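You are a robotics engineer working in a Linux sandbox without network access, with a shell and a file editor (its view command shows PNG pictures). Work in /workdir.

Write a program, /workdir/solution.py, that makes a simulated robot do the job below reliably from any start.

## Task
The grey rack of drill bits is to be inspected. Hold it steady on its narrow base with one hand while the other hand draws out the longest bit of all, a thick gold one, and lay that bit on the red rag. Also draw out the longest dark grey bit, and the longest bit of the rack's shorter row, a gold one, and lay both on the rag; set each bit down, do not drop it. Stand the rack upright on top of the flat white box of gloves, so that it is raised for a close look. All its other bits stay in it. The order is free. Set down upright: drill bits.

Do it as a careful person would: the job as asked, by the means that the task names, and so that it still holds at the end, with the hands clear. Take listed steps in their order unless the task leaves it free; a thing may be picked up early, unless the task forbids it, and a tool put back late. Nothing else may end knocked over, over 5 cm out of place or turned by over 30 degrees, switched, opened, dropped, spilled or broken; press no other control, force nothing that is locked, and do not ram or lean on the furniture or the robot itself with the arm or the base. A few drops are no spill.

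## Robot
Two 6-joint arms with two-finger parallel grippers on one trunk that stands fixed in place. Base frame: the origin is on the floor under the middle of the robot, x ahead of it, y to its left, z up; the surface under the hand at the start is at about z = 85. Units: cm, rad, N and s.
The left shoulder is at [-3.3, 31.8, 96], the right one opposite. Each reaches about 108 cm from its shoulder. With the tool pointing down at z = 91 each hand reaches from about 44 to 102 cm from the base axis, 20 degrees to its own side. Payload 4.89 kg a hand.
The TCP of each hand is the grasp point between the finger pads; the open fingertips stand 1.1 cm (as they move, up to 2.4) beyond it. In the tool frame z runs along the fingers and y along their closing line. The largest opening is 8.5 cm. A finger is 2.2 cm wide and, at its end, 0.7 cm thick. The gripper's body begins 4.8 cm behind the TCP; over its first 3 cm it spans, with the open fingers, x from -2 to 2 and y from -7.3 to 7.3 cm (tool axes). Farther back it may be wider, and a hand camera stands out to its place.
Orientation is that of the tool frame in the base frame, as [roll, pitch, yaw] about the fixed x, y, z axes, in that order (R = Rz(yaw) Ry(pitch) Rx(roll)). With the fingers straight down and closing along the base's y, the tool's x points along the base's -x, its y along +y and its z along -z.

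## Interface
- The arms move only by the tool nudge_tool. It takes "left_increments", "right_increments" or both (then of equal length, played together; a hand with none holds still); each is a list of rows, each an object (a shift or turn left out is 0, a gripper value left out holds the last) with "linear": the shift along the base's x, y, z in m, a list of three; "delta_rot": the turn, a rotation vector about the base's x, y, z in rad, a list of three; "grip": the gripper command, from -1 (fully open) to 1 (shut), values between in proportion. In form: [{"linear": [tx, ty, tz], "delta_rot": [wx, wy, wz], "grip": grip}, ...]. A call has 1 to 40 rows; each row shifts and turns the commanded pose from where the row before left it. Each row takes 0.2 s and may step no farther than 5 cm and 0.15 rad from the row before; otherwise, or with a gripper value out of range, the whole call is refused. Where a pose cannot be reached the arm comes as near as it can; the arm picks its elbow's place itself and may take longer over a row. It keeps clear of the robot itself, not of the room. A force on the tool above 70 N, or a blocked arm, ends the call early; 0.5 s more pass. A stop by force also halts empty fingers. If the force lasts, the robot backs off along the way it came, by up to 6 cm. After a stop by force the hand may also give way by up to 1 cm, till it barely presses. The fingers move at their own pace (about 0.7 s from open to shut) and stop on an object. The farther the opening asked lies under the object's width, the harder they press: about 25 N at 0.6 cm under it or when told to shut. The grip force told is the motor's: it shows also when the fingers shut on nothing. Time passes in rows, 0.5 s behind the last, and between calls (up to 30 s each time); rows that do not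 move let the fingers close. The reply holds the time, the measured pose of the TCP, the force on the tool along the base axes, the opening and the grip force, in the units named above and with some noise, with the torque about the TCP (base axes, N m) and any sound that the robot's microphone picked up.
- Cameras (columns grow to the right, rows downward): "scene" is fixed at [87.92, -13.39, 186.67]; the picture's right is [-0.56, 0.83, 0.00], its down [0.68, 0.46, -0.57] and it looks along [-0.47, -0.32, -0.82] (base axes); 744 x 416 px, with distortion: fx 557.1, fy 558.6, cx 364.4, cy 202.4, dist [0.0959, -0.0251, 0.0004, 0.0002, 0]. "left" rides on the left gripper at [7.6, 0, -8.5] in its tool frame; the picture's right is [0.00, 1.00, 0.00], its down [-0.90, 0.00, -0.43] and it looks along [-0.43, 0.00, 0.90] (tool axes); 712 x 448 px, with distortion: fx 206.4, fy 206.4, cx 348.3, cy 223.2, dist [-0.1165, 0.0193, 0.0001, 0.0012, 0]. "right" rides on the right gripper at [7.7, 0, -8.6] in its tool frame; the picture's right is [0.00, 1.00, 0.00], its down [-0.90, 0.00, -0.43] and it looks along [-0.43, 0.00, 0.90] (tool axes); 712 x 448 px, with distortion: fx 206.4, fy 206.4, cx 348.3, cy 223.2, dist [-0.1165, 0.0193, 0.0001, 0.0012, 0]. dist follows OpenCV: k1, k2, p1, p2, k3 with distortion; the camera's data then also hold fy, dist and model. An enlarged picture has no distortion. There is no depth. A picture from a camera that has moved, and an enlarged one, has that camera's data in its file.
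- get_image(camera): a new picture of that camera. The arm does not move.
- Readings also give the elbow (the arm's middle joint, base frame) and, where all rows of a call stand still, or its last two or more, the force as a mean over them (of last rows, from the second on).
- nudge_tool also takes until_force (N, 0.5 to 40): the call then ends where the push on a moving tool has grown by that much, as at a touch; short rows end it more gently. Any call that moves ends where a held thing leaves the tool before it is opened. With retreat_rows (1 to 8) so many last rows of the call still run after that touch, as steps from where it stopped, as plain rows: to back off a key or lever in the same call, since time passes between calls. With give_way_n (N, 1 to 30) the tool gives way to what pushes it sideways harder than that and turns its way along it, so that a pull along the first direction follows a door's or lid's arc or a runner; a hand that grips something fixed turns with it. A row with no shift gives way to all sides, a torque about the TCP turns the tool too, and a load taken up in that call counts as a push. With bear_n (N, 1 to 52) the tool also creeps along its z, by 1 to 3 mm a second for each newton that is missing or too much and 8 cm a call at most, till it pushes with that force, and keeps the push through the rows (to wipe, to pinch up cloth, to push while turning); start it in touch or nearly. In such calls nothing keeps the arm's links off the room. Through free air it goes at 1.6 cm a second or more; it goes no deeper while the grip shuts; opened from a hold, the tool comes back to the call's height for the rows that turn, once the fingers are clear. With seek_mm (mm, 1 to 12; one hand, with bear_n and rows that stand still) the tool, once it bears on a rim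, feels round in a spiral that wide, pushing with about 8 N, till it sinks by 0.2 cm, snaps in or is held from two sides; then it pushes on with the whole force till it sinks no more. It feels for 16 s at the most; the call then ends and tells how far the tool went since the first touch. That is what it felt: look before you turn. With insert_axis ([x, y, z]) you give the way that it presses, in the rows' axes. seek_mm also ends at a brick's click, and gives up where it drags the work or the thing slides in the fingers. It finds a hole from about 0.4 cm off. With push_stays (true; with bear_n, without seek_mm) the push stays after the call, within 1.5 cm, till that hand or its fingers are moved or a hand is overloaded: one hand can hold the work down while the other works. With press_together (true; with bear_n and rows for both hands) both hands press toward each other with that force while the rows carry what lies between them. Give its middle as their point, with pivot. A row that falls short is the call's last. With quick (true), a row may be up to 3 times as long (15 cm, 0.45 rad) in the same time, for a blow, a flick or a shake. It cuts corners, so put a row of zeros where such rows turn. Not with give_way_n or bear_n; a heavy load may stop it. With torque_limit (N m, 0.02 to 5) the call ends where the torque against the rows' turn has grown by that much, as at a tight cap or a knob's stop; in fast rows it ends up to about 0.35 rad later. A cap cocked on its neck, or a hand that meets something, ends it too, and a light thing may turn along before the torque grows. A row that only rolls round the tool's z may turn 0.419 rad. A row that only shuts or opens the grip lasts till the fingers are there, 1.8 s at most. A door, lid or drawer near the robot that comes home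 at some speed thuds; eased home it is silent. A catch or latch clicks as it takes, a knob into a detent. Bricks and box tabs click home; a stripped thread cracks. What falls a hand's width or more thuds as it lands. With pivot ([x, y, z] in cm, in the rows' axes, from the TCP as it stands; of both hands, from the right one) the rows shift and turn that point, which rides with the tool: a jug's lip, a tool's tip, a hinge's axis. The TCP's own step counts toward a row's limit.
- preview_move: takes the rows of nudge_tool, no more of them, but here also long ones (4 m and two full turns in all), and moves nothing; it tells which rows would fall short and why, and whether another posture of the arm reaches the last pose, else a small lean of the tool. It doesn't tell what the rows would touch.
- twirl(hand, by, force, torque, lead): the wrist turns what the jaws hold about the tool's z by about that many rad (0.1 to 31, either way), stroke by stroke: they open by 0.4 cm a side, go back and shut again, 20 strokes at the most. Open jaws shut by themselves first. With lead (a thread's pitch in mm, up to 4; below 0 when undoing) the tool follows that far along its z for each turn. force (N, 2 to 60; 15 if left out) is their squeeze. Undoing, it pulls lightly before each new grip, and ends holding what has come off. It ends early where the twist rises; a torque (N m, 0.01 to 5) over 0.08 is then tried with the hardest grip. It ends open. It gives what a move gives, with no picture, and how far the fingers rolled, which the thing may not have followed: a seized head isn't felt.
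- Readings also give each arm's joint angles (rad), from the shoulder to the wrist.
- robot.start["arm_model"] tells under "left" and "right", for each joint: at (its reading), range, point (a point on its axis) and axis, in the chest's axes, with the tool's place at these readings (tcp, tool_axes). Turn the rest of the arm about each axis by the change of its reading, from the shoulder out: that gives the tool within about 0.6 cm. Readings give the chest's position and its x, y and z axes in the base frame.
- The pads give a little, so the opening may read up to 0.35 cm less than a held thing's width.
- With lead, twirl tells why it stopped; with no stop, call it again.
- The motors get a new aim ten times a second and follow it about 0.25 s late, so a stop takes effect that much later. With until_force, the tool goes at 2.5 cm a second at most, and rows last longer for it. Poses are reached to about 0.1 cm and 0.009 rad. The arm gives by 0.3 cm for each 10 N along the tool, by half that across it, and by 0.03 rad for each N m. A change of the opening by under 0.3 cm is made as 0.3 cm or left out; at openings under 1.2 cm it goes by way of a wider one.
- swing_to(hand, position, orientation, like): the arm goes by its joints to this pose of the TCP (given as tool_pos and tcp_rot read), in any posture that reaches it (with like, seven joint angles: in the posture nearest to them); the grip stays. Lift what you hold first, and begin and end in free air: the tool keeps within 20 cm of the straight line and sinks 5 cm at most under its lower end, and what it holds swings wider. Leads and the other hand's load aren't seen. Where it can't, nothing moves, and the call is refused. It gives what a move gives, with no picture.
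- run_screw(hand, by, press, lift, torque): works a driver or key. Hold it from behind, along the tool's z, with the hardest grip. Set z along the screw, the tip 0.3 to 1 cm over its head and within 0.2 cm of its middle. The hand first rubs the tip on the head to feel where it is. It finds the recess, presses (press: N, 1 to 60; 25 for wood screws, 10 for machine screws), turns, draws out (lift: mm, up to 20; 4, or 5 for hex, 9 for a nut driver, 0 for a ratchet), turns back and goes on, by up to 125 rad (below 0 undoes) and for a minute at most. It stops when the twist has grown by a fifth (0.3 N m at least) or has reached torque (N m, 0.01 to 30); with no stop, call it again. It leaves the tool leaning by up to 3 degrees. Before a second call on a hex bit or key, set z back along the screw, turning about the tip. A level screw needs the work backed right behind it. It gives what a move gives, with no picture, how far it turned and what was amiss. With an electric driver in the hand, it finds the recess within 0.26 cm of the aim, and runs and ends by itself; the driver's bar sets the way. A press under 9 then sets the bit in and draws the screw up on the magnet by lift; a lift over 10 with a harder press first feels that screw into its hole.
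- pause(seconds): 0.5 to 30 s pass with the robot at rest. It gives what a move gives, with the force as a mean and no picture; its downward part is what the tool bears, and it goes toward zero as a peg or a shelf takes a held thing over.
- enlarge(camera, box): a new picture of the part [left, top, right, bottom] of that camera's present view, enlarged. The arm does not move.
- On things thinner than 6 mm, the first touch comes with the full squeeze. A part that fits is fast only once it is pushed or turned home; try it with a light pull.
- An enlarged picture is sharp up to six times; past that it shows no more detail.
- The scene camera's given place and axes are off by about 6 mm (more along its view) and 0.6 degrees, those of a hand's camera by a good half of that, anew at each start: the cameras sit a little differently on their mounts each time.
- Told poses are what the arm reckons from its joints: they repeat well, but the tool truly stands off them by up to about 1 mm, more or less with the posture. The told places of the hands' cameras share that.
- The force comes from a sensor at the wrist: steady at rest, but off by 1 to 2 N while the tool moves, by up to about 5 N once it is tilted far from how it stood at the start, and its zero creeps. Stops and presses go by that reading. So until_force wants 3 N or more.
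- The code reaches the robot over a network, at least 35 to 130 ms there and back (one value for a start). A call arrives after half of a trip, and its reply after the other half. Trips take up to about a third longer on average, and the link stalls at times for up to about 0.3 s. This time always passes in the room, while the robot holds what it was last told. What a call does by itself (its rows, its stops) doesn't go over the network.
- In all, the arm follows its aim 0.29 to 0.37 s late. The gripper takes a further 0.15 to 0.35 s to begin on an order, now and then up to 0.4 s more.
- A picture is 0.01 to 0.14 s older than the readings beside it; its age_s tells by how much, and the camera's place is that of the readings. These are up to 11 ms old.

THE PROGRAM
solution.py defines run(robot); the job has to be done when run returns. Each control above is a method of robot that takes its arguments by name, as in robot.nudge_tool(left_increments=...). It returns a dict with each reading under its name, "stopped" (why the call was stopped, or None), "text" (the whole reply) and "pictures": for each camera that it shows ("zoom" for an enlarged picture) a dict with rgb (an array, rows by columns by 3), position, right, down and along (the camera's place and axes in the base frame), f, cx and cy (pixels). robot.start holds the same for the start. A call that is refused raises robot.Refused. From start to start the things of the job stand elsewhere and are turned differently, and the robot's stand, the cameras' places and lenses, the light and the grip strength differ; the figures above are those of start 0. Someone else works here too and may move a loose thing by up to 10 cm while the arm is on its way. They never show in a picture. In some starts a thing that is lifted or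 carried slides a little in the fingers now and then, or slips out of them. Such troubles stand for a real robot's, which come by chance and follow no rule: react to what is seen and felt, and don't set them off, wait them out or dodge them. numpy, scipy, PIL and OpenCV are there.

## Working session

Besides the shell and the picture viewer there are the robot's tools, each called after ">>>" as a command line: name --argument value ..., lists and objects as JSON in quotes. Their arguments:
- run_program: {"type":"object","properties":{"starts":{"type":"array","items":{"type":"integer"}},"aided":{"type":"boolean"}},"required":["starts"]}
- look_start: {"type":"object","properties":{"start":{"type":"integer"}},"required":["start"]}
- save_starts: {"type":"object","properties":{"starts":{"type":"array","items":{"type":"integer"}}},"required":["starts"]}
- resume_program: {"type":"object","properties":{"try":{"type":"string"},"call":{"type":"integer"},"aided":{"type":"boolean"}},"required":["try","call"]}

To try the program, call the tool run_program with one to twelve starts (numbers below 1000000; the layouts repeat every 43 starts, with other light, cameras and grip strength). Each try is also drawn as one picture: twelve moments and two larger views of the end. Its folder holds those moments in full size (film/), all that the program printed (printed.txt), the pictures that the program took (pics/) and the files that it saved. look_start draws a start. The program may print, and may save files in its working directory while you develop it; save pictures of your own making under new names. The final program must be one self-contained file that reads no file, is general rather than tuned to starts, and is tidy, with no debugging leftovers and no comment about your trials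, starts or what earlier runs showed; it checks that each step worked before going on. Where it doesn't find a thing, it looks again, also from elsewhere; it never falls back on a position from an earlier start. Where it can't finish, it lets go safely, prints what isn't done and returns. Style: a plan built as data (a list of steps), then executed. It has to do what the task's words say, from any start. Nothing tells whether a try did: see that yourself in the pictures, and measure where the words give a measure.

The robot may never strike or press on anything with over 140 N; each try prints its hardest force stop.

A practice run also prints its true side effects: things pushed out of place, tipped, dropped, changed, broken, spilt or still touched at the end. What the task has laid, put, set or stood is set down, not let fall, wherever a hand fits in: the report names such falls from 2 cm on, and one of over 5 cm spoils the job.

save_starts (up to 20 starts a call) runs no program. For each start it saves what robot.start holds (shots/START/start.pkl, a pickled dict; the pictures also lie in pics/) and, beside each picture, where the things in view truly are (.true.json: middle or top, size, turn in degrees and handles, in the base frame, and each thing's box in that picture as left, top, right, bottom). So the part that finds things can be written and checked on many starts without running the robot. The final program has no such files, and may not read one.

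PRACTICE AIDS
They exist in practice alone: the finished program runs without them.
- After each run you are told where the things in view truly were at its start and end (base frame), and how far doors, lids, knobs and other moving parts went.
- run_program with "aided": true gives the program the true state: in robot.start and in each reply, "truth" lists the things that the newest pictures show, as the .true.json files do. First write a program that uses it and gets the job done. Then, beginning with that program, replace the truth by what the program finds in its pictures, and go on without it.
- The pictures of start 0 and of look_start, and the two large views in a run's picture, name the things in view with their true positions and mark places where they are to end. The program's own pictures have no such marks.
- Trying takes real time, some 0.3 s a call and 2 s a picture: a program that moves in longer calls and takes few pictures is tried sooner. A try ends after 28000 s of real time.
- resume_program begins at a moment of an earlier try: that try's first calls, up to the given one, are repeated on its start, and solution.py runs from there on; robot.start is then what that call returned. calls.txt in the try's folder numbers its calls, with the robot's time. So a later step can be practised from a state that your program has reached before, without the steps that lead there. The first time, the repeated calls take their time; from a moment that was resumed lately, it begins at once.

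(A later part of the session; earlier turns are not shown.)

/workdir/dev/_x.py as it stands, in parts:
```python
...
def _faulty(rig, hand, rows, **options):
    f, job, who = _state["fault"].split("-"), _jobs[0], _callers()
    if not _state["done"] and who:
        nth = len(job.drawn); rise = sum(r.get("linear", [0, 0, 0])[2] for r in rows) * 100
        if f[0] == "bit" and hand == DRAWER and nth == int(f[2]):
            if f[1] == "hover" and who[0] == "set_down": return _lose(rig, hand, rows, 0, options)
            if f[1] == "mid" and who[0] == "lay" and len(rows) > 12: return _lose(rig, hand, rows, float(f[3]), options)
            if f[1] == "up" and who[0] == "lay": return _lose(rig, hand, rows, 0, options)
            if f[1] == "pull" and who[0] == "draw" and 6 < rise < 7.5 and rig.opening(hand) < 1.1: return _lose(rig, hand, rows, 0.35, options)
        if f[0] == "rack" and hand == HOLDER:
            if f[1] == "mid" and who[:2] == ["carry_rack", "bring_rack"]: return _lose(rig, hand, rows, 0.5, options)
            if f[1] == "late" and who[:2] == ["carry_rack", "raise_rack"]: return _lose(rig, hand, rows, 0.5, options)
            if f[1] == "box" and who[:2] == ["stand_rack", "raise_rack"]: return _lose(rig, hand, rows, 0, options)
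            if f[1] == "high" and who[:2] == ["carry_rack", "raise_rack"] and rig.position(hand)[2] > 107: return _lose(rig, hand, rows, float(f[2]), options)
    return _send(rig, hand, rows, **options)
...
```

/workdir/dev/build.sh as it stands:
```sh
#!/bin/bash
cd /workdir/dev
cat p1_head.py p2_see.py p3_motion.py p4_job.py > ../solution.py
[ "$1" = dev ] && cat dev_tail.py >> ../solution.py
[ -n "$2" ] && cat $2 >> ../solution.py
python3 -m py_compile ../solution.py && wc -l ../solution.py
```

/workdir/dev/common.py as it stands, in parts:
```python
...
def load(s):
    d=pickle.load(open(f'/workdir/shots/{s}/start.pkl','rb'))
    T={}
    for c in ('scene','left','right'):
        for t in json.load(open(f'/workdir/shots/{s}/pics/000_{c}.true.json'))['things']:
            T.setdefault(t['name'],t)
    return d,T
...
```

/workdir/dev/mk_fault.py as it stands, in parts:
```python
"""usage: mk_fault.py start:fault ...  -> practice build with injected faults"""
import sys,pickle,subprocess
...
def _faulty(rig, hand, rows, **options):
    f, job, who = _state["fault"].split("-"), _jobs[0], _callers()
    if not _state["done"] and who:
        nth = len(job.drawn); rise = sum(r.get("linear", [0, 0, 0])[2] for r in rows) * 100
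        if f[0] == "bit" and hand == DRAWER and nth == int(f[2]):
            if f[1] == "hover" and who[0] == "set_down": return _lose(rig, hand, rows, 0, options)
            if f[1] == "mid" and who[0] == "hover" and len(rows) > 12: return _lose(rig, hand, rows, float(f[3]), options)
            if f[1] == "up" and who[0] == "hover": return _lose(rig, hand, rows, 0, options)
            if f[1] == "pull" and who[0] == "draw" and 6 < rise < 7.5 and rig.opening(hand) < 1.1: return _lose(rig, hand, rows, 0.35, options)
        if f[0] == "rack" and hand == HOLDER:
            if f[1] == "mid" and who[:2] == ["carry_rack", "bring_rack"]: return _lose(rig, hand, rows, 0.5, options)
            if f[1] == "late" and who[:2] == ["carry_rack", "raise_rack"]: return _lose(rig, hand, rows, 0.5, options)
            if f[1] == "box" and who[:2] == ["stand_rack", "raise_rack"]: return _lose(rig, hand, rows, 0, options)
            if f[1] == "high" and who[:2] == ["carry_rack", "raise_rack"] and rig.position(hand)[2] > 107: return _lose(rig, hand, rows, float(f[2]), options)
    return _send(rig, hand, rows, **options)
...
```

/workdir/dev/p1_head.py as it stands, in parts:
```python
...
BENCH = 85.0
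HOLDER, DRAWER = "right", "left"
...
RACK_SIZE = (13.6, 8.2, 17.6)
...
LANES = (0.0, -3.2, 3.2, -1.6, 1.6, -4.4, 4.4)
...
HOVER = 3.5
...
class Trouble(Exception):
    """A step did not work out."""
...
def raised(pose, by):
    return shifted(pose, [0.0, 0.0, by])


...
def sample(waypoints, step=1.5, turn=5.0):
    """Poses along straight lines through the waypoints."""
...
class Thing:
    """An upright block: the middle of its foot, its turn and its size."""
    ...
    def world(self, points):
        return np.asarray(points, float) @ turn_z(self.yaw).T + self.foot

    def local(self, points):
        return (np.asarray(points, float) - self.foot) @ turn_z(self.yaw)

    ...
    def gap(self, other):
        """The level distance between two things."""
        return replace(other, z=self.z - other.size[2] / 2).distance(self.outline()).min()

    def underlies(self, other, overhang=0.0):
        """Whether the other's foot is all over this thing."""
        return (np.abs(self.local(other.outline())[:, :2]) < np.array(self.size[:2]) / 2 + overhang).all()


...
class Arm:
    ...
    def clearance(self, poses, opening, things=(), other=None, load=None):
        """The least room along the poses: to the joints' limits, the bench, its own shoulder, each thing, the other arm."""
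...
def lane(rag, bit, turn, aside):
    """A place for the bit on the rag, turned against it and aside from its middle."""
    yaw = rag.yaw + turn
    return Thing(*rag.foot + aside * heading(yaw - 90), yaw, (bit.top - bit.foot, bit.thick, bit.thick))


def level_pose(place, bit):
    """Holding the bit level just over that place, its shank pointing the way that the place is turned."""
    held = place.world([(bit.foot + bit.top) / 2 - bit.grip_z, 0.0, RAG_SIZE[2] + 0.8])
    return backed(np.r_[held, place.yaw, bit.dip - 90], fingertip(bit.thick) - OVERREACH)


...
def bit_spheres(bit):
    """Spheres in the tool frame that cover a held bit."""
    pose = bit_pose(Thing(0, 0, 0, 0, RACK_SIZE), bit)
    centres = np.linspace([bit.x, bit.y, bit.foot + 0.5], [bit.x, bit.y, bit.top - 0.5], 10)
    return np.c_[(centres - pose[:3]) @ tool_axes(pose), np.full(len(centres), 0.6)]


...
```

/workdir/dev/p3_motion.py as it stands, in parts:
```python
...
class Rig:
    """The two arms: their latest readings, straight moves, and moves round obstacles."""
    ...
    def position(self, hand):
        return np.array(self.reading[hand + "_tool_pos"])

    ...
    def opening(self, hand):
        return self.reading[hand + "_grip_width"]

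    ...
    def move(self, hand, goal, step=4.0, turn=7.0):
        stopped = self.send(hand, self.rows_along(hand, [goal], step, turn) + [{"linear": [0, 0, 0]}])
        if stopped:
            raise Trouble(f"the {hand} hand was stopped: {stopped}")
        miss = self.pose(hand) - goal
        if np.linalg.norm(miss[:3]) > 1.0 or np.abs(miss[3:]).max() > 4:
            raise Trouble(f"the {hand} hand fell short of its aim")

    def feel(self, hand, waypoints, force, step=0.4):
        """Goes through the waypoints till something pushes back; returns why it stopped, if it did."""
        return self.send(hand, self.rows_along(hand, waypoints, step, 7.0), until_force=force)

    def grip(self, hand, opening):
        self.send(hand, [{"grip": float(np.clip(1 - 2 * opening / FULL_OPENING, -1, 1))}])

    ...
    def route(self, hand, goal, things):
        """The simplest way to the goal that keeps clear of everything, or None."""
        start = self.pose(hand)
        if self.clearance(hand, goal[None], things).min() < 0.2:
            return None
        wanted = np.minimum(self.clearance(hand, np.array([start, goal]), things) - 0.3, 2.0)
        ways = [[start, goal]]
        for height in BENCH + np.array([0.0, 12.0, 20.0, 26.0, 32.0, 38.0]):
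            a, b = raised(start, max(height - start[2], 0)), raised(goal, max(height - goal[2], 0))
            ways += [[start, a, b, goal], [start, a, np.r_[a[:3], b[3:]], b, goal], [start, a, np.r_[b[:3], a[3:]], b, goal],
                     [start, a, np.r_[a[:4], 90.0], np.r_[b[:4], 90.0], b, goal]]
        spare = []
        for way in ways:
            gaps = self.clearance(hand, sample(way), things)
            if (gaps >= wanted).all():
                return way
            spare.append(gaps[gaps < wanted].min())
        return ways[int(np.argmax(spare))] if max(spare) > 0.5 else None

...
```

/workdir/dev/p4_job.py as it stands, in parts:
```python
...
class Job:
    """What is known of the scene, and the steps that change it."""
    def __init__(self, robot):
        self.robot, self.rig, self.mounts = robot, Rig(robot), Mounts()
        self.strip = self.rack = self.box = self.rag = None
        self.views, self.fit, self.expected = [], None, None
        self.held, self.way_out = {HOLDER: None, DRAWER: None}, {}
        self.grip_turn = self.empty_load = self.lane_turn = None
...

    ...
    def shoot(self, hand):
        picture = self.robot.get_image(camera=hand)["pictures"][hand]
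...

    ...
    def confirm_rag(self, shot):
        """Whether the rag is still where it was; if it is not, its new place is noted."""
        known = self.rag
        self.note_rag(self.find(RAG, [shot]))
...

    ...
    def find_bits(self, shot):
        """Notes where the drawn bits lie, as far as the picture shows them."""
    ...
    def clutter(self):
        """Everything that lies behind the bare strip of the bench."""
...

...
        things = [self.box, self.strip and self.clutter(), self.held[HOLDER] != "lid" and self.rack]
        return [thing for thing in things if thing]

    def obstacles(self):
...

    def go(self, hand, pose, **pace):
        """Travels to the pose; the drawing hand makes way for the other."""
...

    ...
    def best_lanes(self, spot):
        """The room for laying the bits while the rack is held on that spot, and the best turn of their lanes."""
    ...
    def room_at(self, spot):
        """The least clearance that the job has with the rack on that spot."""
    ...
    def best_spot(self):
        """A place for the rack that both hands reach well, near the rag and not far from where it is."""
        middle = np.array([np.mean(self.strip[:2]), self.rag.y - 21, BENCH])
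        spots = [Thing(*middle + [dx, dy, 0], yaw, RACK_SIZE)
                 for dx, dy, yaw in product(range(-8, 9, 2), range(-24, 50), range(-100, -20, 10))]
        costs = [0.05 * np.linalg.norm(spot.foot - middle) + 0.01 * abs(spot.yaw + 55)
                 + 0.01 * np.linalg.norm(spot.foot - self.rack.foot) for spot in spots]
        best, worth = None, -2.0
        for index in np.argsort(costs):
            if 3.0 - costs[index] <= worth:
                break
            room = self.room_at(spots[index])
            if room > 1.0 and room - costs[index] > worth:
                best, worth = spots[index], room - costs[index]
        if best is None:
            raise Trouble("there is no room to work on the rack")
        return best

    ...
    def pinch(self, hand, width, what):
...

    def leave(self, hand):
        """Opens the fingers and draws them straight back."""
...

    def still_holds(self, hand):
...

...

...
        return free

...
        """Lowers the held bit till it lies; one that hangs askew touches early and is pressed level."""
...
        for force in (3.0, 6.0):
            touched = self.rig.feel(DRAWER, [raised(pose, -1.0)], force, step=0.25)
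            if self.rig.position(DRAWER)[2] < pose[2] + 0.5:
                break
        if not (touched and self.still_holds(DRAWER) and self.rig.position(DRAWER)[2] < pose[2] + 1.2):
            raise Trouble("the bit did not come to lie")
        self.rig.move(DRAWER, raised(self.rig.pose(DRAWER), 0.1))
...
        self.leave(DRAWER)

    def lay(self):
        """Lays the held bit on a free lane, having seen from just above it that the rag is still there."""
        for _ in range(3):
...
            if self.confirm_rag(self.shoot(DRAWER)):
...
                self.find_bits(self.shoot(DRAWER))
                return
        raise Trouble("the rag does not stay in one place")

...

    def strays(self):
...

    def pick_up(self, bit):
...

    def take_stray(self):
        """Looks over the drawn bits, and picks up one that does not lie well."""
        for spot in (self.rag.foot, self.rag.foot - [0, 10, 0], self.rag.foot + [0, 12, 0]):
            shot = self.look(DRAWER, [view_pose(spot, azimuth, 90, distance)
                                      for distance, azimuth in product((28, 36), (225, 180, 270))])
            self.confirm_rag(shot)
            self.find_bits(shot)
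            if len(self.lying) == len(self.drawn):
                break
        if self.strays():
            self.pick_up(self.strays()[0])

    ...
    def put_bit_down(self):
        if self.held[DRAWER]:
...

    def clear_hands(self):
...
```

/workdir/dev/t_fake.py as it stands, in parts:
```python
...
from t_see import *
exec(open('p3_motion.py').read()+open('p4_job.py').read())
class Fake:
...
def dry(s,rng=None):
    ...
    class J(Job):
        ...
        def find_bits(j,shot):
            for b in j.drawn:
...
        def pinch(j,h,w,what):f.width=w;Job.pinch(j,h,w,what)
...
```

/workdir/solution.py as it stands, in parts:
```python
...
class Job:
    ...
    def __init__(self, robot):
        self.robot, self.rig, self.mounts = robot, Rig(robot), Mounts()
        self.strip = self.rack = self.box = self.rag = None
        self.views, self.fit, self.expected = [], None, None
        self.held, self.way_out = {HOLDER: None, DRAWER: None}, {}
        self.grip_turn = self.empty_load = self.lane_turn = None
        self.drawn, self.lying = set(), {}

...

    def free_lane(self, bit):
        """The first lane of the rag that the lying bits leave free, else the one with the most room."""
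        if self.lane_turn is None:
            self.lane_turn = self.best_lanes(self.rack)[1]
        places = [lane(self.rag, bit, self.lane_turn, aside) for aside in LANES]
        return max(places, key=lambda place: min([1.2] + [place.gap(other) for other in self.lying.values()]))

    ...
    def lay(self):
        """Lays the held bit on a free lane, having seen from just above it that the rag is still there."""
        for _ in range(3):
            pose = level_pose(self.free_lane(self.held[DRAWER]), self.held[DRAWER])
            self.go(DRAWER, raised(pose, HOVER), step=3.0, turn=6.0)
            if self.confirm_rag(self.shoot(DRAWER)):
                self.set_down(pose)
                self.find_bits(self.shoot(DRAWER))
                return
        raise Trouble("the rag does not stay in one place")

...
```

```bash
cd /workdir/dev; python3 - <<'E'
s=open('p4_job.py').read()
def sub(old,new):
    global s
    assert s.count(old)==1,old
    s=s.replace(old,new)
sub("self.drawn, self.lying = set(), {}","self.drawn, self.lying, self.lanes_used = set(), {}, []")
sub('''    def obstacles(self):
        things = [self.box, self.strip and self.clutter(), self.held[HOLDER] != "lid" and self.rack, *self.lying.values()]
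        return [thing for thing in things if thing]
''','''    def standing(self):
        things = [self.box, self.strip and self.clutter(), self.held[HOLDER] != "lid" and self.rack]
        return [thing for thing in things if thing]

    def obstacles(self):
        return self.standing() + list(self.lying.values())
''')
a=s.index("    def free_lane(self, bit):");b=s.index("    def take_stray(self):")
s=s[:a]+'''    def hover(self):
        """Brings the held bit over the first lane of the rag that the lying bits leave free; returns that lane."""
        self.lane_turn = self.lane_turn or self.best_lanes(self.rack)[1]
        places = [lane(self.rag, self.held[DRAWER], self.lane_turn, aside) for aside in LANES]
        free = max(places, key=lambda place: min([1.2] + [place.gap(other) for other in self.lying.values()]))
        self.go(DRAWER, raised(level_pose(free, self.held[DRAWER]), HOVER), step=3.0, turn=6.0)
        return free

    def set_down(self, place):
        """Lowers the held bit till it lies; one that hangs askew touches early and is pressed level."""
        pose = level_pose(place, self.held[DRAWER])
        for force in (3.0, 6.0):
            touched = self.rig.feel(DRAWER, [raised(pose, -1.0)], force, step=0.25)
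            if self.rig.position(DRAWER)[2] < pose[2] + 0.5:
                break
        if not (touched and self.still_holds(DRAWER) and self.rig.position(DRAWER)[2] < pose[2] + 1.2):
            raise Trouble("the bit did not come to lie")
        self.rig.move(DRAWER, raised(self.rig.pose(DRAWER), 0.1))
        self.lanes_used.append(Thing(*self.rag.local(place.foot), self.lane_turn, place.size))
        self.leave(DRAWER)

    def lay(self):
        """Lays the held bit on a free lane, having seen from just above it that the rag is still there."""
        for _ in range(3):
            place = self.hover()
            if self.confirm_rag(self.shoot(DRAWER)):
                self.set_down(place)
                self.find_bits(self.shoot(DRAWER))
                return
        raise Trouble("the rag does not stay in one place")

    def lies_well(self, place):
        """Whether a lying bit is on the rag, along a lane on which one was set down."""
        points = self.rag.local(place.world([[-4, 0, 0], [4, 0, 0]]))
        in_lane = any(np.abs(used.local(points)[:, 1]).max() < 1.5 for used in self.lanes_used)
        return in_lane and self.rag.underlies(place, 1.0)

    def strays(self):
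        return [bit for bit, place in self.lying.items() if not self.lies_well(place)]

    def pick_up(self, bit):
        """Takes a lying bit from above: by its middle or, where there is no room for that, nearer to an end."""
        place = self.lying.pop(bit)
        self.rig.grip(DRAWER, bit.thick + 1.6)
        for (beyond, dip), turn in product(((0.0, 180.0), (4.0, 165.0), (-4.0, 195.0)), (0, 180)):
            hold = bit._replace(grip_z=(bit.foot + bit.top) / 2 + beyond, dip=dip)
            pose = level_pose(replace(place, yaw=(place.yaw + turn - 30) % 360 + 30), hold)
            if (self.rig.clearance(DRAWER, pose[None], self.standing()).min() > 0.2
                    and self.rig.route(DRAWER, raised(pose, HOVER), self.obstacles())):
                break
        else:
            raise Trouble(f"there is no room to pick up the {bit.name}")
        self.go(DRAWER, raised(pose, HOVER))
        self.way_out[DRAWER] = self.rig.opening(DRAWER)
        self.rig.feel(DRAWER, [raised(pose, -1.0)], 3.0, step=0.25)
        self.rig.move(DRAWER, raised(self.rig.pose(DRAWER), 0.25))
        self.pinch(DRAWER, bit.thick, bit.name)
        self.held[DRAWER], self.rig.load[DRAWER] = hold, bit_spheres(hold)
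        self.rig.move(DRAWER, raised(pose, HOVER), step=1.0)

'''+s[b:]
sub('''            pose = level_pose(self.free_lane(self.held[DRAWER]), self.held[DRAWER])
            self.go(DRAWER, raised(pose, HOVER), step=3.0, turn=6.0)
            self.set_down(pose)
''','''            self.set_down(self.hover())
''')
open('p4_job.py','w').write(s)
s=open('t_fake.py').read()
sub("if b not in j.lying:j.lying[b]=j.free_lane(b)","if b not in j.lying:u=j.lanes_used[-1];j.lying[b]=Thing(*j.rag.world(u.foot),u.yaw+j.rag.yaw,u.size)")
open('t_fake.py','w').write(s)
s=open('mk_fault.py').read()
sub('who[0] == "lay" and len(rows) > 12','who[0] == "hover" and len(rows) > 12');sub('f[1] == "up" and who[0] == "lay"','f[1] == "up" and who[0] == "hover"')
open('mk_fault.py','w').write(s)
E
python3 t_fake.py 0 | grep -c . & python3 t_fake.py 2 | grep FAIL; wait
grep -A14 'pick_up' ../runs/021_start2/log.txt | cut -c1-175 | head -32; grep 'lying\|true.*bit' ../runs/021_start1[359]/log.txt | cut -c18-140 | head -60
```

```text
15
1 FAIL lay the longest dark grey bit on the rag no clear way for the left hand | rack 45 -60 -32 glove box 55 -88 -145 rag 50 -31 -14 (3, -21, -70, 3.0)
4 FAIL bring the rack within reach of both hands there is no room to work on the rack | rack 47 -49 -22 glove box 48 -67 165 rag 51 -27 -11 None
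8 FAIL bring the rack within reach of both hands there is no room to work on the rack | rack 53 -45 -24 glove box 39 -63 33 rag 41 -25 2 None
150.1   l pick_up/take_stray 1 [ 58.25  -9.81 103.7  224.89  84.5 ] F [-0.7, 0.4, 1.5] T [-0.03, -0.11, 0.02] 3.0 
152.7   l pick_up/take_stray 9 [ 57.03 -24.56  91.24 184.11  75.22] F [-0.4, 0.4, 1.6] T [-0.01, -0.1, 0.02] 3.0 
157.1   l pick_up/take_stray 21 [ 57.02 -24.55  87.58 184.15  75.22] F [-0.9, 0.7, 3.2] T [-0.04, -0.19, 0.03] 3.0 stopped in row 19 (left hand): the force on the tool changed
158.3   l pick_up/take_stray 2 [ 57.01 -24.55  87.76 184.09  75.16] F [-0.7, 0.4, 1.1] T [-0.01, -0.15, 0.03] 3.0 
159.7   l pinch/pick_up 1 [ 57.02 -24.55  87.76 184.1   74.82] F [-0.7, 0.6, 1.7] T [-0.07, -0.18, 0.04] 0.88 
161.9   l pick_up/take_stray 7 [ 57.05 -24.47  91.28 183.6   74.99] F [-0.7, 0.5, 0.4] T [-0.05, -0.17, 0.01] 0.88 
164.8   l lay/move_bit 11 [ 58.83 -13.55  91.22 226.01  75.1 ] F [-1.0, 0.7, 0.7] T [-0.01, -0.2, 0.04] 0.88 
164.8 pic 13 left lay
164.8     true 9.5 mm drill bit [55.4, -17.1, 88.8] 136.0 tilt 90 [88.2, 89.5]
164.8   search rag [ 53.94 -14.42  91.56] 0.83 cpu 0.3
169.3   l set_down/lay 20 [ 58.83 -13.57  87.86 225.95  74.99] F [-1.1, 1.5, 2.3] T [-0.13, -0.13, 0.05] 0.88 stopped in row 17 (left hand): the force on the tool changed by a
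170.4   l set_down/lay 2 [ 58.81 -13.57  87.97 226.01  75.1 ] F [-0.7, 1.2, 0.6] T [-0.09, -0.16, 0.05] 0.88 
172.0   l leave/set_down 1 [ 58.81 -13.58  87.98 226.    75.1 ] F [-0.9, 1.3, 1.5] T [-0.12, -0.17, 0.05] 3.0 
174.4   l leave/set_down 8 [ 59.98 -12.35  94.29 226.01  75.1 ] F [-0.6, 1.0, 1.2] T [-0.08, -0.13, 0.03] 3.0 
174.4 pic 14 left lay
174.4     true 9.5 mm drill bit [55.4, -17.1, 85.5] 136.0 tilt 90 [84.9, 86.2]
174.4   lying [(1.0, 53.2, -15.4, 46), (0.95, 55.8, -17.2, 46)] drawn 2
176.2   l draw/move_bit 1 [ 59.97 -12.36  94.29 226.01  75.1 ] F [-0.7, 1.0, 1.1] T [-0.08, -0.14, 0.03] 1.68 
181.6   l draw/move_bit 23 [ 45.35 -24.76 100.27 116.17 160.02] F [-1.0, 1.4, -0.2] T [-0.11, -0.05, 0.01] 1.68 
181.6 pic 15 left draw
13/log.txt:112.9     true 10 mm drill bit [43.0, -26.1, 85.5] 67.0 tilt 90 [84.8, 86.1]
13/log.txt:116.0   lying [(1.0, 43.1, -26.2, 158)] drawn 1
13/log.txt:134.4     true 10 mm drill bit [43.0, -14.5, 88.7] 136.0 tilt 90 [88.0, 89.5]
13/log.txt:143.9     true 10 mm drill bit [43.1, -14.5, 85.6] 136.0 tilt 90 [84.9, 86.2]
13/log.txt:143.9   lying [(1.0, 43.1, -14.6, 46)] drawn 1
13/log.txt:178.2     true 9.5 mm drill bit [45.4, -16.6, 89.5] 136.0 tilt 90 [88.8, 90.1]
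13/log.txt:187.7     true 9.5 mm drill bit [45.4, -16.7, 85.5] 136.0 tilt 90 [84.9, 86.2]
13/log.txt:187.7   lying [(1.0, 43.1, -14.6, 46), (0.95, 45.3, -16.8, 46)] drawn 2
13/log.txt:216.2     true 6.8 mm drill bit [40.7, -12.2, 89.5] -45.0 tilt 90 [89.1, 90.0]
13/log.txt:225.8     true 6.8 mm drill bit [40.8, -12.2, 85.4] -44.0 tilt 90 [85.0, 85.9]
13/log.txt:225.8   lying [(1.0, 42.7, -15.0, 46), (0.95, 45.1, -17.0, 46), (0.68, 40.7, -12.4, 46)] drawn 3
13/log.txt:279.6   lying [(1.0, 43.1, -14.6, 46), (0.95, 45.3, -16.8, 46), (0.68, 40.7, -12.4, 46)] drawn 3
15/log.txt:96.8     true 10 mm drill bit [43.4, -24.4, 89.5] 136.0 tilt 90 [88.9, 90.1]
15/log.txt:105.9     true 10 mm drill bit [43.4, -24.5, 85.6] 138.0 tilt 90 [84.9, 86.2]
15/log.txt:105.9   lying [(1.0, 43.2, -24.6, 48)] drawn 1
15/log.txt:134.8     true 9.5 mm drill bit [45.8, -26.5, 89.4] 136.0 tilt 89 [88.7, 90.1]
15/log.txt:143.7     true 9.5 mm drill bit [45.9, -26.4, 85.5] 136.0 tilt 90 [84.9, 86.2]
15/log.txt:143.7   lying [(1.0, 43.2, -24.6, 48), (0.95, 45.6, -26.6, 46)] drawn 2
15/log.txt:180.5     true 6.8 mm drill bit [39.1, -23.1, 85.4] -65.0 tilt 90 [85.0, 85.9]
15/log.txt:183.6   lying [(1.0, 43.4, -24.4, 48), (0.95, 45.6, -26.6, 46), (0.68, 38.8, -23.2, 26)] drawn 3
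15/log.txt:198.7     true 6.8 mm drill bit [41.2, -21.7, 89.0] -44.0 tilt 90 [88.5, 89.4]
15/log.txt:208.2     true 6.8 mm drill bit [41.2, -21.7, 85.4] -44.0 tilt 90 [85.0, 85.9]
15/log.txt:208.2   lying [(1.0, 45.8, -26.4, 46), (0.95, 43.2, -24.8, 46), (0.68, 41.0, -21.8, 46)] drawn 3
15/log.txt:262.0   lying [(1.0, 43.4, -24.4, 48), (0.95, 45.6, -26.6, 46), (0.68, 40.8, -22.0, 44)] drawn 3
19/log.txt:98.3     true 10 mm drill bit [43.1, -24.8, 89.5] 137.0 tilt 90 [88.9, 90.1]
19/log.txt:107.4     true 10 mm drill bit [43.1, -24.8, 85.6] 137.0 tilt 90 [84.9, 86.2]
19/log.txt:107.4   lying [(1.0, 43.1, -25.1, 46)] drawn 1
19/log.txt:141.4     true 9.5 mm drill bit [42.3, -30.3, 86.2] 45.0 tilt 96 [84.8, 87.5]
19/log.txt:144.4   lying [(1.0, 43.3, -24.9, 48), (0.95, 42.1, -30.3, 140)] drawn 2
19/log.txt:165.3     true 9.5 mm drill bit [45.6, -26.5, 89.8] 134.0 tilt 96 [88.5, 91.1]
19/log.txt:174.8     true 9.5 mm drill bit [45.5, -26.6, 85.5] 136.0 tilt 90 [84.9, 86.2]
19/log.txt:174.8   lying [(1.0, 45.7, -26.7, 46), (0.95, 42.9, -25.5, 48)] drawn 2
19/log.txt:206.1     true 6.8 mm drill bit [40.9, -21.9, 89.6] -41.0 tilt 90 [89.2, 90.0]
19/log.txt:215.2     true 6.8 mm drill bit [40.9, -21.9, 85.4] -44.0 tilt 90 [85.0, 85.9]
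19/log.txt:215.2   lying [(1.0, 42.9, -25.5, 48), (0.95, 45.3, -26.9, 46), (0.68, 40.7, -22.1, 46)] drawn 3
19/log.txt:267.8   lying [(1.0, 43.3, -24.9, 48), (0.95, 45.5, -26.7, 46), (0.68, 40.9, -21.9, 46)] drawn 3
```

```bash
cd /workdir/dev; ./r <<'E'
import sys;sys.argv=['x','0']
from t_fake import *
_route=Rig.route
def route(s,hand,goal,things):
    w=_route(s,hand,goal,things)
    if w is None and hand=='left' and s.load[hand] is not None:
        st=s.pose(hand);print(st,goal);print(s.clearance(hand,st[None],things),s.clearance(hand,goal[None],things))
        for h in BENCH+np.array([0,12,20,26,32]):
            a,b=raised(st,max(h-st[2],0)),raised(goal,max(h-goal[2],0))
            for way in ([st,a,b,goal],[st,a,np.r_[a[:3],b[3:]],b,goal],[st,a,np.r_[b[:3],a[3:]],b,goal],[st,a,np.r_[a[:4],90],np.r_[b[:4],90],b,goal]):print(h,s.clearance(hand,sample(way),things).round(1))
    return w
Rig.route=route
dry(1,np.random.default_rng(201))
E
```

```text
[ 48.3  -41.64 102.43 116.   168.  ] [ 54.69 -26.52  91.26 256.06  78.  ]
[ 8.98  5.23 99.    5.05 24.3  34.84 17.71  2.2   6.42  9.05] [ 9.03 22.74 99.    3.9  26.54 39.2   8.93  6.53  3.06 15.48]
85.0 [ 1.8  5.2 99.   1.7 24.3 34.8  8.9  2.2  1.7 -0.4]
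85.0 [-5.7  5.2 99.   3.9 24.3 28.9  8.9 -0.8  3.1 -7.3]
85.0 [ 5.5 -5.9 -6.2 -6.2 21.4 34.8  8.9  2.2 -0.9  8.5]
85.0 [-5.7  5.2 99.   1.5 24.3 34.8  8.9  2.2  1.4  4.3]
97.0 [-0.4  5.2 99.   3.9 24.3 34.8  8.9  2.2  3.  -0. ]
97.0 [-5.7  5.2 99.   3.9 24.3 28.9  8.9 -0.5  3.1 -7.3]
97.0 [ 3.7 -0.1 99.  -0.5 22.1 34.8  8.9  2.2 -1.   8.2]
97.0 [-5.7  5.2 99.   3.9 24.3 34.8  8.9  2.2  3.1  4.3]
105.0 [-5.7  5.2 99.   3.9 24.3 34.8  8.9  2.2  3.1  0.4]
105.0 [-5.7  5.2 99.   3.9 24.3 29.7  8.9  0.   3.1 -6.8]
105.0 [-1.   5.2 99.   3.9 23.3 34.8  8.9  2.2  3.1  8.2]
105.0 [-5.7  5.2 99.   3.9 24.3 34.8  8.9  2.2  3.1  4. ]
111.0 [-5.7  5.2 99.   3.9 24.3 34.8  8.9  2.2  3.1  1.9]
111.0 [-5.7  5.2 99.   3.9 24.3 32.5  8.9  2.2  3.1 -6.3]
111.0 [-5.7  5.2 99.   3.9 24.3 34.8  8.9  2.2  3.1  5.6]
111.0 [-5.7  5.2 99.   3.9 24.3 34.8  8.9  2.2  3.1  4.4]
117.0 [-5.7  5.2 99.   3.9 24.3 34.8  8.9  2.2  3.1  3.5]
117.0 [-5.7  5.2 99.   3.9 24.3 34.8  8.9  2.2  3.1 -3.9]
117.0 [-5.7  5.2 99.   3.9 24.3 34.8  8.9  2.2  3.1  4.1]
117.0 [-5.7  5.2 99.   3.9 24.3 34.8  8.9  2.2  3.1  3. ]
[ 48.3  -41.64 102.43 116.   168.  ] [ 54.69 -26.52  91.26 256.06  78.  ]
[ 8.98  5.23 99.    5.05 24.3  34.84 17.71  2.2   6.42  9.05] [ 9.03 22.74 99.    3.9  26.54 39.2   8.93  6.53  3.06 15.48]
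85.0 [ 1.8  5.2 99.   1.7 24.3 34.8  8.9  2.2  1.7 -0.4]
85.0 [-5.7  5.2 99.   3.9 24.3 28.9  8.9 -0.8  3.1 -7.3]
85.0 [ 5.5 -5.9 -6.2 -6.2 21.4 34.8  8.9  2.2 -0.9  8.5]
85.0 [-5.7  5.2 99.   1.5 24.3 34.8  8.9  2.2  1.4  4.3]
97.0 [-0.4  5.2 99.   3.9 24.3 34.8  8.9  2.2  3.  -0. ]
97.0 [-5.7  5.2 99.   3.9 24.3 28.9  8.9 -0.5  3.1 -7.3]
97.0 [ 3.7 -0.1 99.  -0.5 22.1 34.8  8.9  2.2 -1.   8.2]
97.0 [-5.7  5.2 99.   3.9 24.3 34.8  8.9  2.2  3.1  4.3]
105.0 [-5.7  5.2 99.   3.9 24.3 34.8  8.9  2.2  3.1  0.4]
105.0 [-5.7  5.2 99.   3.9 24.3 29.7  8.9  0.   3.1 -6.8]
105.0 [-1.   5.2 99.   3.9 23.3 34.8  8.9  2.2  3.1  8.2]
105.0 [-5.7  5.2 99.   3.9 24.3 34.8  8.9  2.2  3.1  4. ]
111.0 [-5.7  5.2 99.   3.9 24.3 34.8  8.9  2.2  3.1  1.9]
111.0 [-5.7  5.2 99.   3.9 24.3 32.5  8.9  2.2  3.1 -6.3]
111.0 [-5.7  5.2 99.   3.9 24.3 34.8  8.9  2.2  3.1  5.6]
111.0 [-5.7  5.2 99.   3.9 24.3 34.8  8.9  2.2  3.1  4.4]
117.0 [-5.7  5.2 99.   3.9 24.3 34.8  8.9  2.2  3.1  3.5]
117.0 [-5.7  5.2 99.   3.9 24.3 34.8  8.9  2.2  3.1 -3.9]
117.0 [-5.7  5.2 99.   3.9 24.3 34.8  8.9  2.2  3.1  4.1]
117.0 [-5.7  5.2 99.   3.9 24.3 34.8  8.9  2.2  3.1  3. ]
1 FAIL lay the longest dark grey bit on the rag no clear way for the left hand | rack 45 -60 -32 glove box 55 -88 -145 rag 50 -31 -14 (3, -21, -70, 3.0)
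```

```bash
cd /workdir/dev; python3 - <<'E'
s=open('p3_motion.py').read()
old='''            ways += [[start, a, b, goal], [start, a, np.r_[a[:3], b[3:]], b, goal], [start, a, np.r_[b[:3], a[3:]], b, goal],
                     [start, a, np.r_[a[:4], 90.0], np.r_[b[:4], 90.0], b, goal]]
'''
new='''            vias = ([], [np.r_[a[:3], b[3:]]], [np.r_[b[:3], a[3:]]], [np.r_[b[:3], (a[3:] + b[3:]) / 2]],
                    [np.r_[a[:4], 90.0], np.r_[b[:4], 90.0]])
            ways += [[start, a, *via, b, goal] for via in vias]
'''
assert old in s
open('p3_motion.py','w').write(s.replace(old,new))
E
(python3 t_fake.py 0 | grep 'FAIL\|left'; python3 t_fake.py 1 | grep FAIL; python3 t_fake.py 4 | grep FAIL) > out/a.txt & python3 t_fake.py 2 | grep FAIL; python3 t_fake.py 3 | grep FAIL; wait; cat out/a.txt
```

```text
4 FAIL bring the rack within reach of both hands there is no room to work on the rack | rack 47 -49 -22 glove box 48 -67 165 rag 51 -27 -11 None
8 FAIL bring the rack within reach of both hands there is no room to work on the rack | rack 53 -45 -24 glove box 39 -63 33 rag 41 -25 2 None
23 FAIL lay the longest dark grey bit on the rag no clear way for the left hand | rack 49 -56 -80 glove box 41 -94 -81 rag 53 -33 10 (-4, -23, -80, 2.8)
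25 FAIL bring the rack within reach of both hands there is no room to work on the rack | rack 54 -38 -70 glove box 47 -59 53 rag 48 -19 0 None
2 (0, -21, -70, 3.0) 225 t 214 90 21 min 0.4 left None 2 0.0 slack [6.2, 0.4] move_bit []
4 (-2, -18, -60, 3.0) 225 t 214 93 21 min 1.6 right lid 2 0.0 load [1.6, 1.6] bring_rack [('left', "Bit(name='lo", '4', '2.6')]
9 (-2, -18, -60, 3.0) 225 t 217 93 21 min 1.6 right lid 2 0.0 load [1.6, 1.6] bring_rack [('left', "Bit(name='lo", '4', '2.6')]
26 (-2, -21, -60, 3.0) 225 t 215 90 21 min 0.3 left None 2 0.0 slack [6.2, 0.3] move_bit []
33 (-2, -21, -60, 3.0) 225 t 214 90 21 min 0.2 left None 2 0.0 slack [6.2, 0.2] move_bit []
40 (-2, -21, -60, 3.0) 225 t 212 90 21 min 0.3 left None 2 0.0 slack [6.2, 0.3] move_bit []
4 FAIL bring the rack within reach of both hands there is no room to work on the rack | rack 47 -49 -22 glove box 48 -67 165 rag 46 -25 -15 None
19 FAIL bring the rack within reach of both hands there is no room to work on the rack | rack 42 -53 23 glove box 43 -74 172 rag 45 -31 -14 None
```

```bash
cd /workdir/dev; ./r <<'E'
import sys;sys.argv=['x','0']
from t_fake import *
def best(j):
    mid=np.array([np.mean(j.strip[:2]),j.rag.y-21,BENCH]);R=[]
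    for dx,dy,yaw in product(range(-10,11,2),list(range(-8,10))+list(range(34,50,3)),range(-130,31,10)):
        sp=Thing(*mid+[dx,dy,0],yaw,RACK_SIZE);r=j.room_at(sp)
        if r>-1:R.append((round(float(r),1),dx,dy,yaw))
    print(sorted(R,reverse=True)[:6]);raise Trouble('x')
Job.best_spot=best
for s,k in ((4,2),(8,2),(25,3),(4,1),(19,4)):dry(s,np.random.default_rng(s+100*k))
E
```

```text
[(1.3, 2, 49, -130), (1.3, 0, 49, -130), (1.3, 0, 46, -130), (1.2, 4, 49, -130), (1.2, -2, 49, -130), (1.0, -4, 49, -130)]
4 FAIL bring the rack within reach of both hands x | rack 47 -49 -22 glove box 48 -67 165 rag 51 -27 -11 None
[(1.3, 4, 46, -130), (1.3, 2, 49, -120), (1.3, 0, 49, -120), (1.1, 4, 49, -130), (1.1, 2, 49, -130), (1.0, 2, 46, -130)]
8 FAIL bring the rack within reach of both hands x | rack 53 -45 -24 glove box 39 -63 33 rag 41 -25 2 None
[(1.7, 2, 46, -120), (1.7, 0, 46, -120), (1.6, -2, 46, -120), (1.5, 2, 49, -120), (1.5, -4, 46, -120), (1.5, -6, 46, -120)]
25 FAIL bring the rack within reach of both hands x | rack 54 -38 -70 glove box 47 -59 53 rag 48 -19 0 None
[(1.3, 4, 49, -130), (1.3, 0, 49, -120), (1.3, 0, 46, -130), (1.3, -2, 49, -120), (1.3, -4, 49, -120), (1.2, 2, 49, -130)]
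4 FAIL bring the rack within reach of both hands x | rack 47 -49 -22 glove box 48 -67 165 rag 46 -25 -15 None
[(0.6, -6, 5, -110), (0.4, 4, 49, -130), (0.2, -6, 4, -110), (-0.0, 4, 43, -120), (-0.0, -6, 5, -70), (-0.1, 4, 49, -120)]
19 FAIL bring the rack within reach of both hands x | rack 42 -53 23 glove box 43 -74 172 rag 45 -31 -14 None
```

```bash
cd /workdir/dev; sed -i 's/range(-100, -20, 10))\]/range(-130, -20, 10))]/' p4_job.py; grep -n 'range(-130' p4_job.py; (python3 t_fake.py 0 > out/a.txt) & ./r <<'E'
import sys;sys.argv=['x','0','-v']
from t_fake import *
for s,k in ((4,2),(8,2),(25,3),(4,1),(19,4)):
    t=time.process_time();dry(s,np.random.default_rng(s+100*k));print('   cpu',round(time.process_time()-t,1))
E
wait; cat out/a.txt
```

```text
179:                 for dx, dy, yaw in product(range(-8, 9, 2), range(-24, 50), range(-130, -20, 10))]
4 FAIL bring the rack within reach of both hands there is no room to work on the rack | rack 47 -49 -22 glove box 48 -67 165 rag 51 -27 -11 None
   cpu 13.6
8 FAIL bring the rack within reach of both hands there is no room to work on the rack | rack 53 -45 -24 glove box 39 -63 33 rag 41 -25 2 None
   cpu 11.7
25 FAIL lay the longest bit on the rag no clear way for the left hand | rack 54 -38 -70 glove box 47 -59 53 rag 48 -19 0 (2, 17, -130, 1.5)
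   cpu 25.8
4 FAIL bring the rack within reach of both hands there is no room to work on the rack | rack 47 -49 -22 glove box 48 -67 165 rag 46 -25 -15 None
   cpu 13.6
19 FAIL bring the rack within reach of both hands there is no room to work on the rack | rack 42 -53 23 glove box 43 -74 172 rag 45 -31 -14 None
   cpu 11.9
0 (0, -21, -70, 3.0) 225 t 219 90 21 min 0.8 right None 2 0.0 slack [0.8, 9.3] bring_rack []
2 (0, -21, -70, 3.0) 225 t 214 90 21 min 0.4 left None 2 0.0 slack [6.2, 0.4] move_bit []
4 (-2, -18, -60, 3.0) 225 t 214 93 21 min 1.6 right lid 2 0.0 load [1.6, 1.6] bring_rack [('left', "Bit(name='lo", '4', '2.6')]
6 (0, -21, -70, 3.0) 225 t 212 90 21 min -1.1 right lid 2 0.0 (60, 300, 6) [-1.1, 8.6] bring_rack []
8 (0, -17, -70, 1.4) 225 t 218 91 21 min -2.6 right lid 2 0.0 (60, 300, 6) [-2.6, 8.6] bring_rack []
9 (-2, -18, -60, 3.0) 225 t 217 93 21 min 1.6 right lid 2 0.0 load [1.6, 1.6] bring_rack [('left', "Bit(name='lo", '4', '2.6')]
10 (-2, -21, -60, 3.0) 225 t 214 90 21 min 0.4 right None 2 0.0 slack [0.4, 9.3] survey []
18 (0, -21, -70, 3.0) 225 t 213 90 21 min 0.6 right lid 2 0.0 (60, 300, 6) [0.6, 8.6] bring_rack []
26 (-2, -21, -60, 3.0) 225 t 215 90 21 min 0.3 left None 2 0.0 slack [6.2, 0.3] move_bit []
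29 (0, -21, -70, 3.0) 225 t 212 90 21 min -0.8 right lid 2 0.0 (60, 300, 6) [-0.8, 8.6] bring_rack []
33 (-2, -21, -60, 3.0) 225 t 214 90 21 min 0.2 left None 2 0.0 slack [6.2, 0.2] move_bit []
38 (0, -21, -70, 3.0) 225 t 217 91 21 min 0.3 right None 2 0.0 slack [0.3, 9.3] survey []
40 (-2, -21, -60, 3.0) 225 t 212 90 21 min 0.3 left None 2 0.0 slack [6.2, 0.3] move_bit []
42 (-2, -21, -60, 3.0) 225 t 212 90 21 min 0.5 right lid 2 0.0 (60, 300, 6) [0.5, 10.0] bring_rack []
1.7498178185581397
```

```bash
cd /workdir/dev; sed -i 's/range(-130, -20, 10))\]/range(-100, -20, 10))]/' p4_job.py; python3 mk_fault.py 16:bit-mid-1-0.8 20:bit-hover-2 21:bit-hover-3 8:none
```

```text
1321 ../solution.py
```

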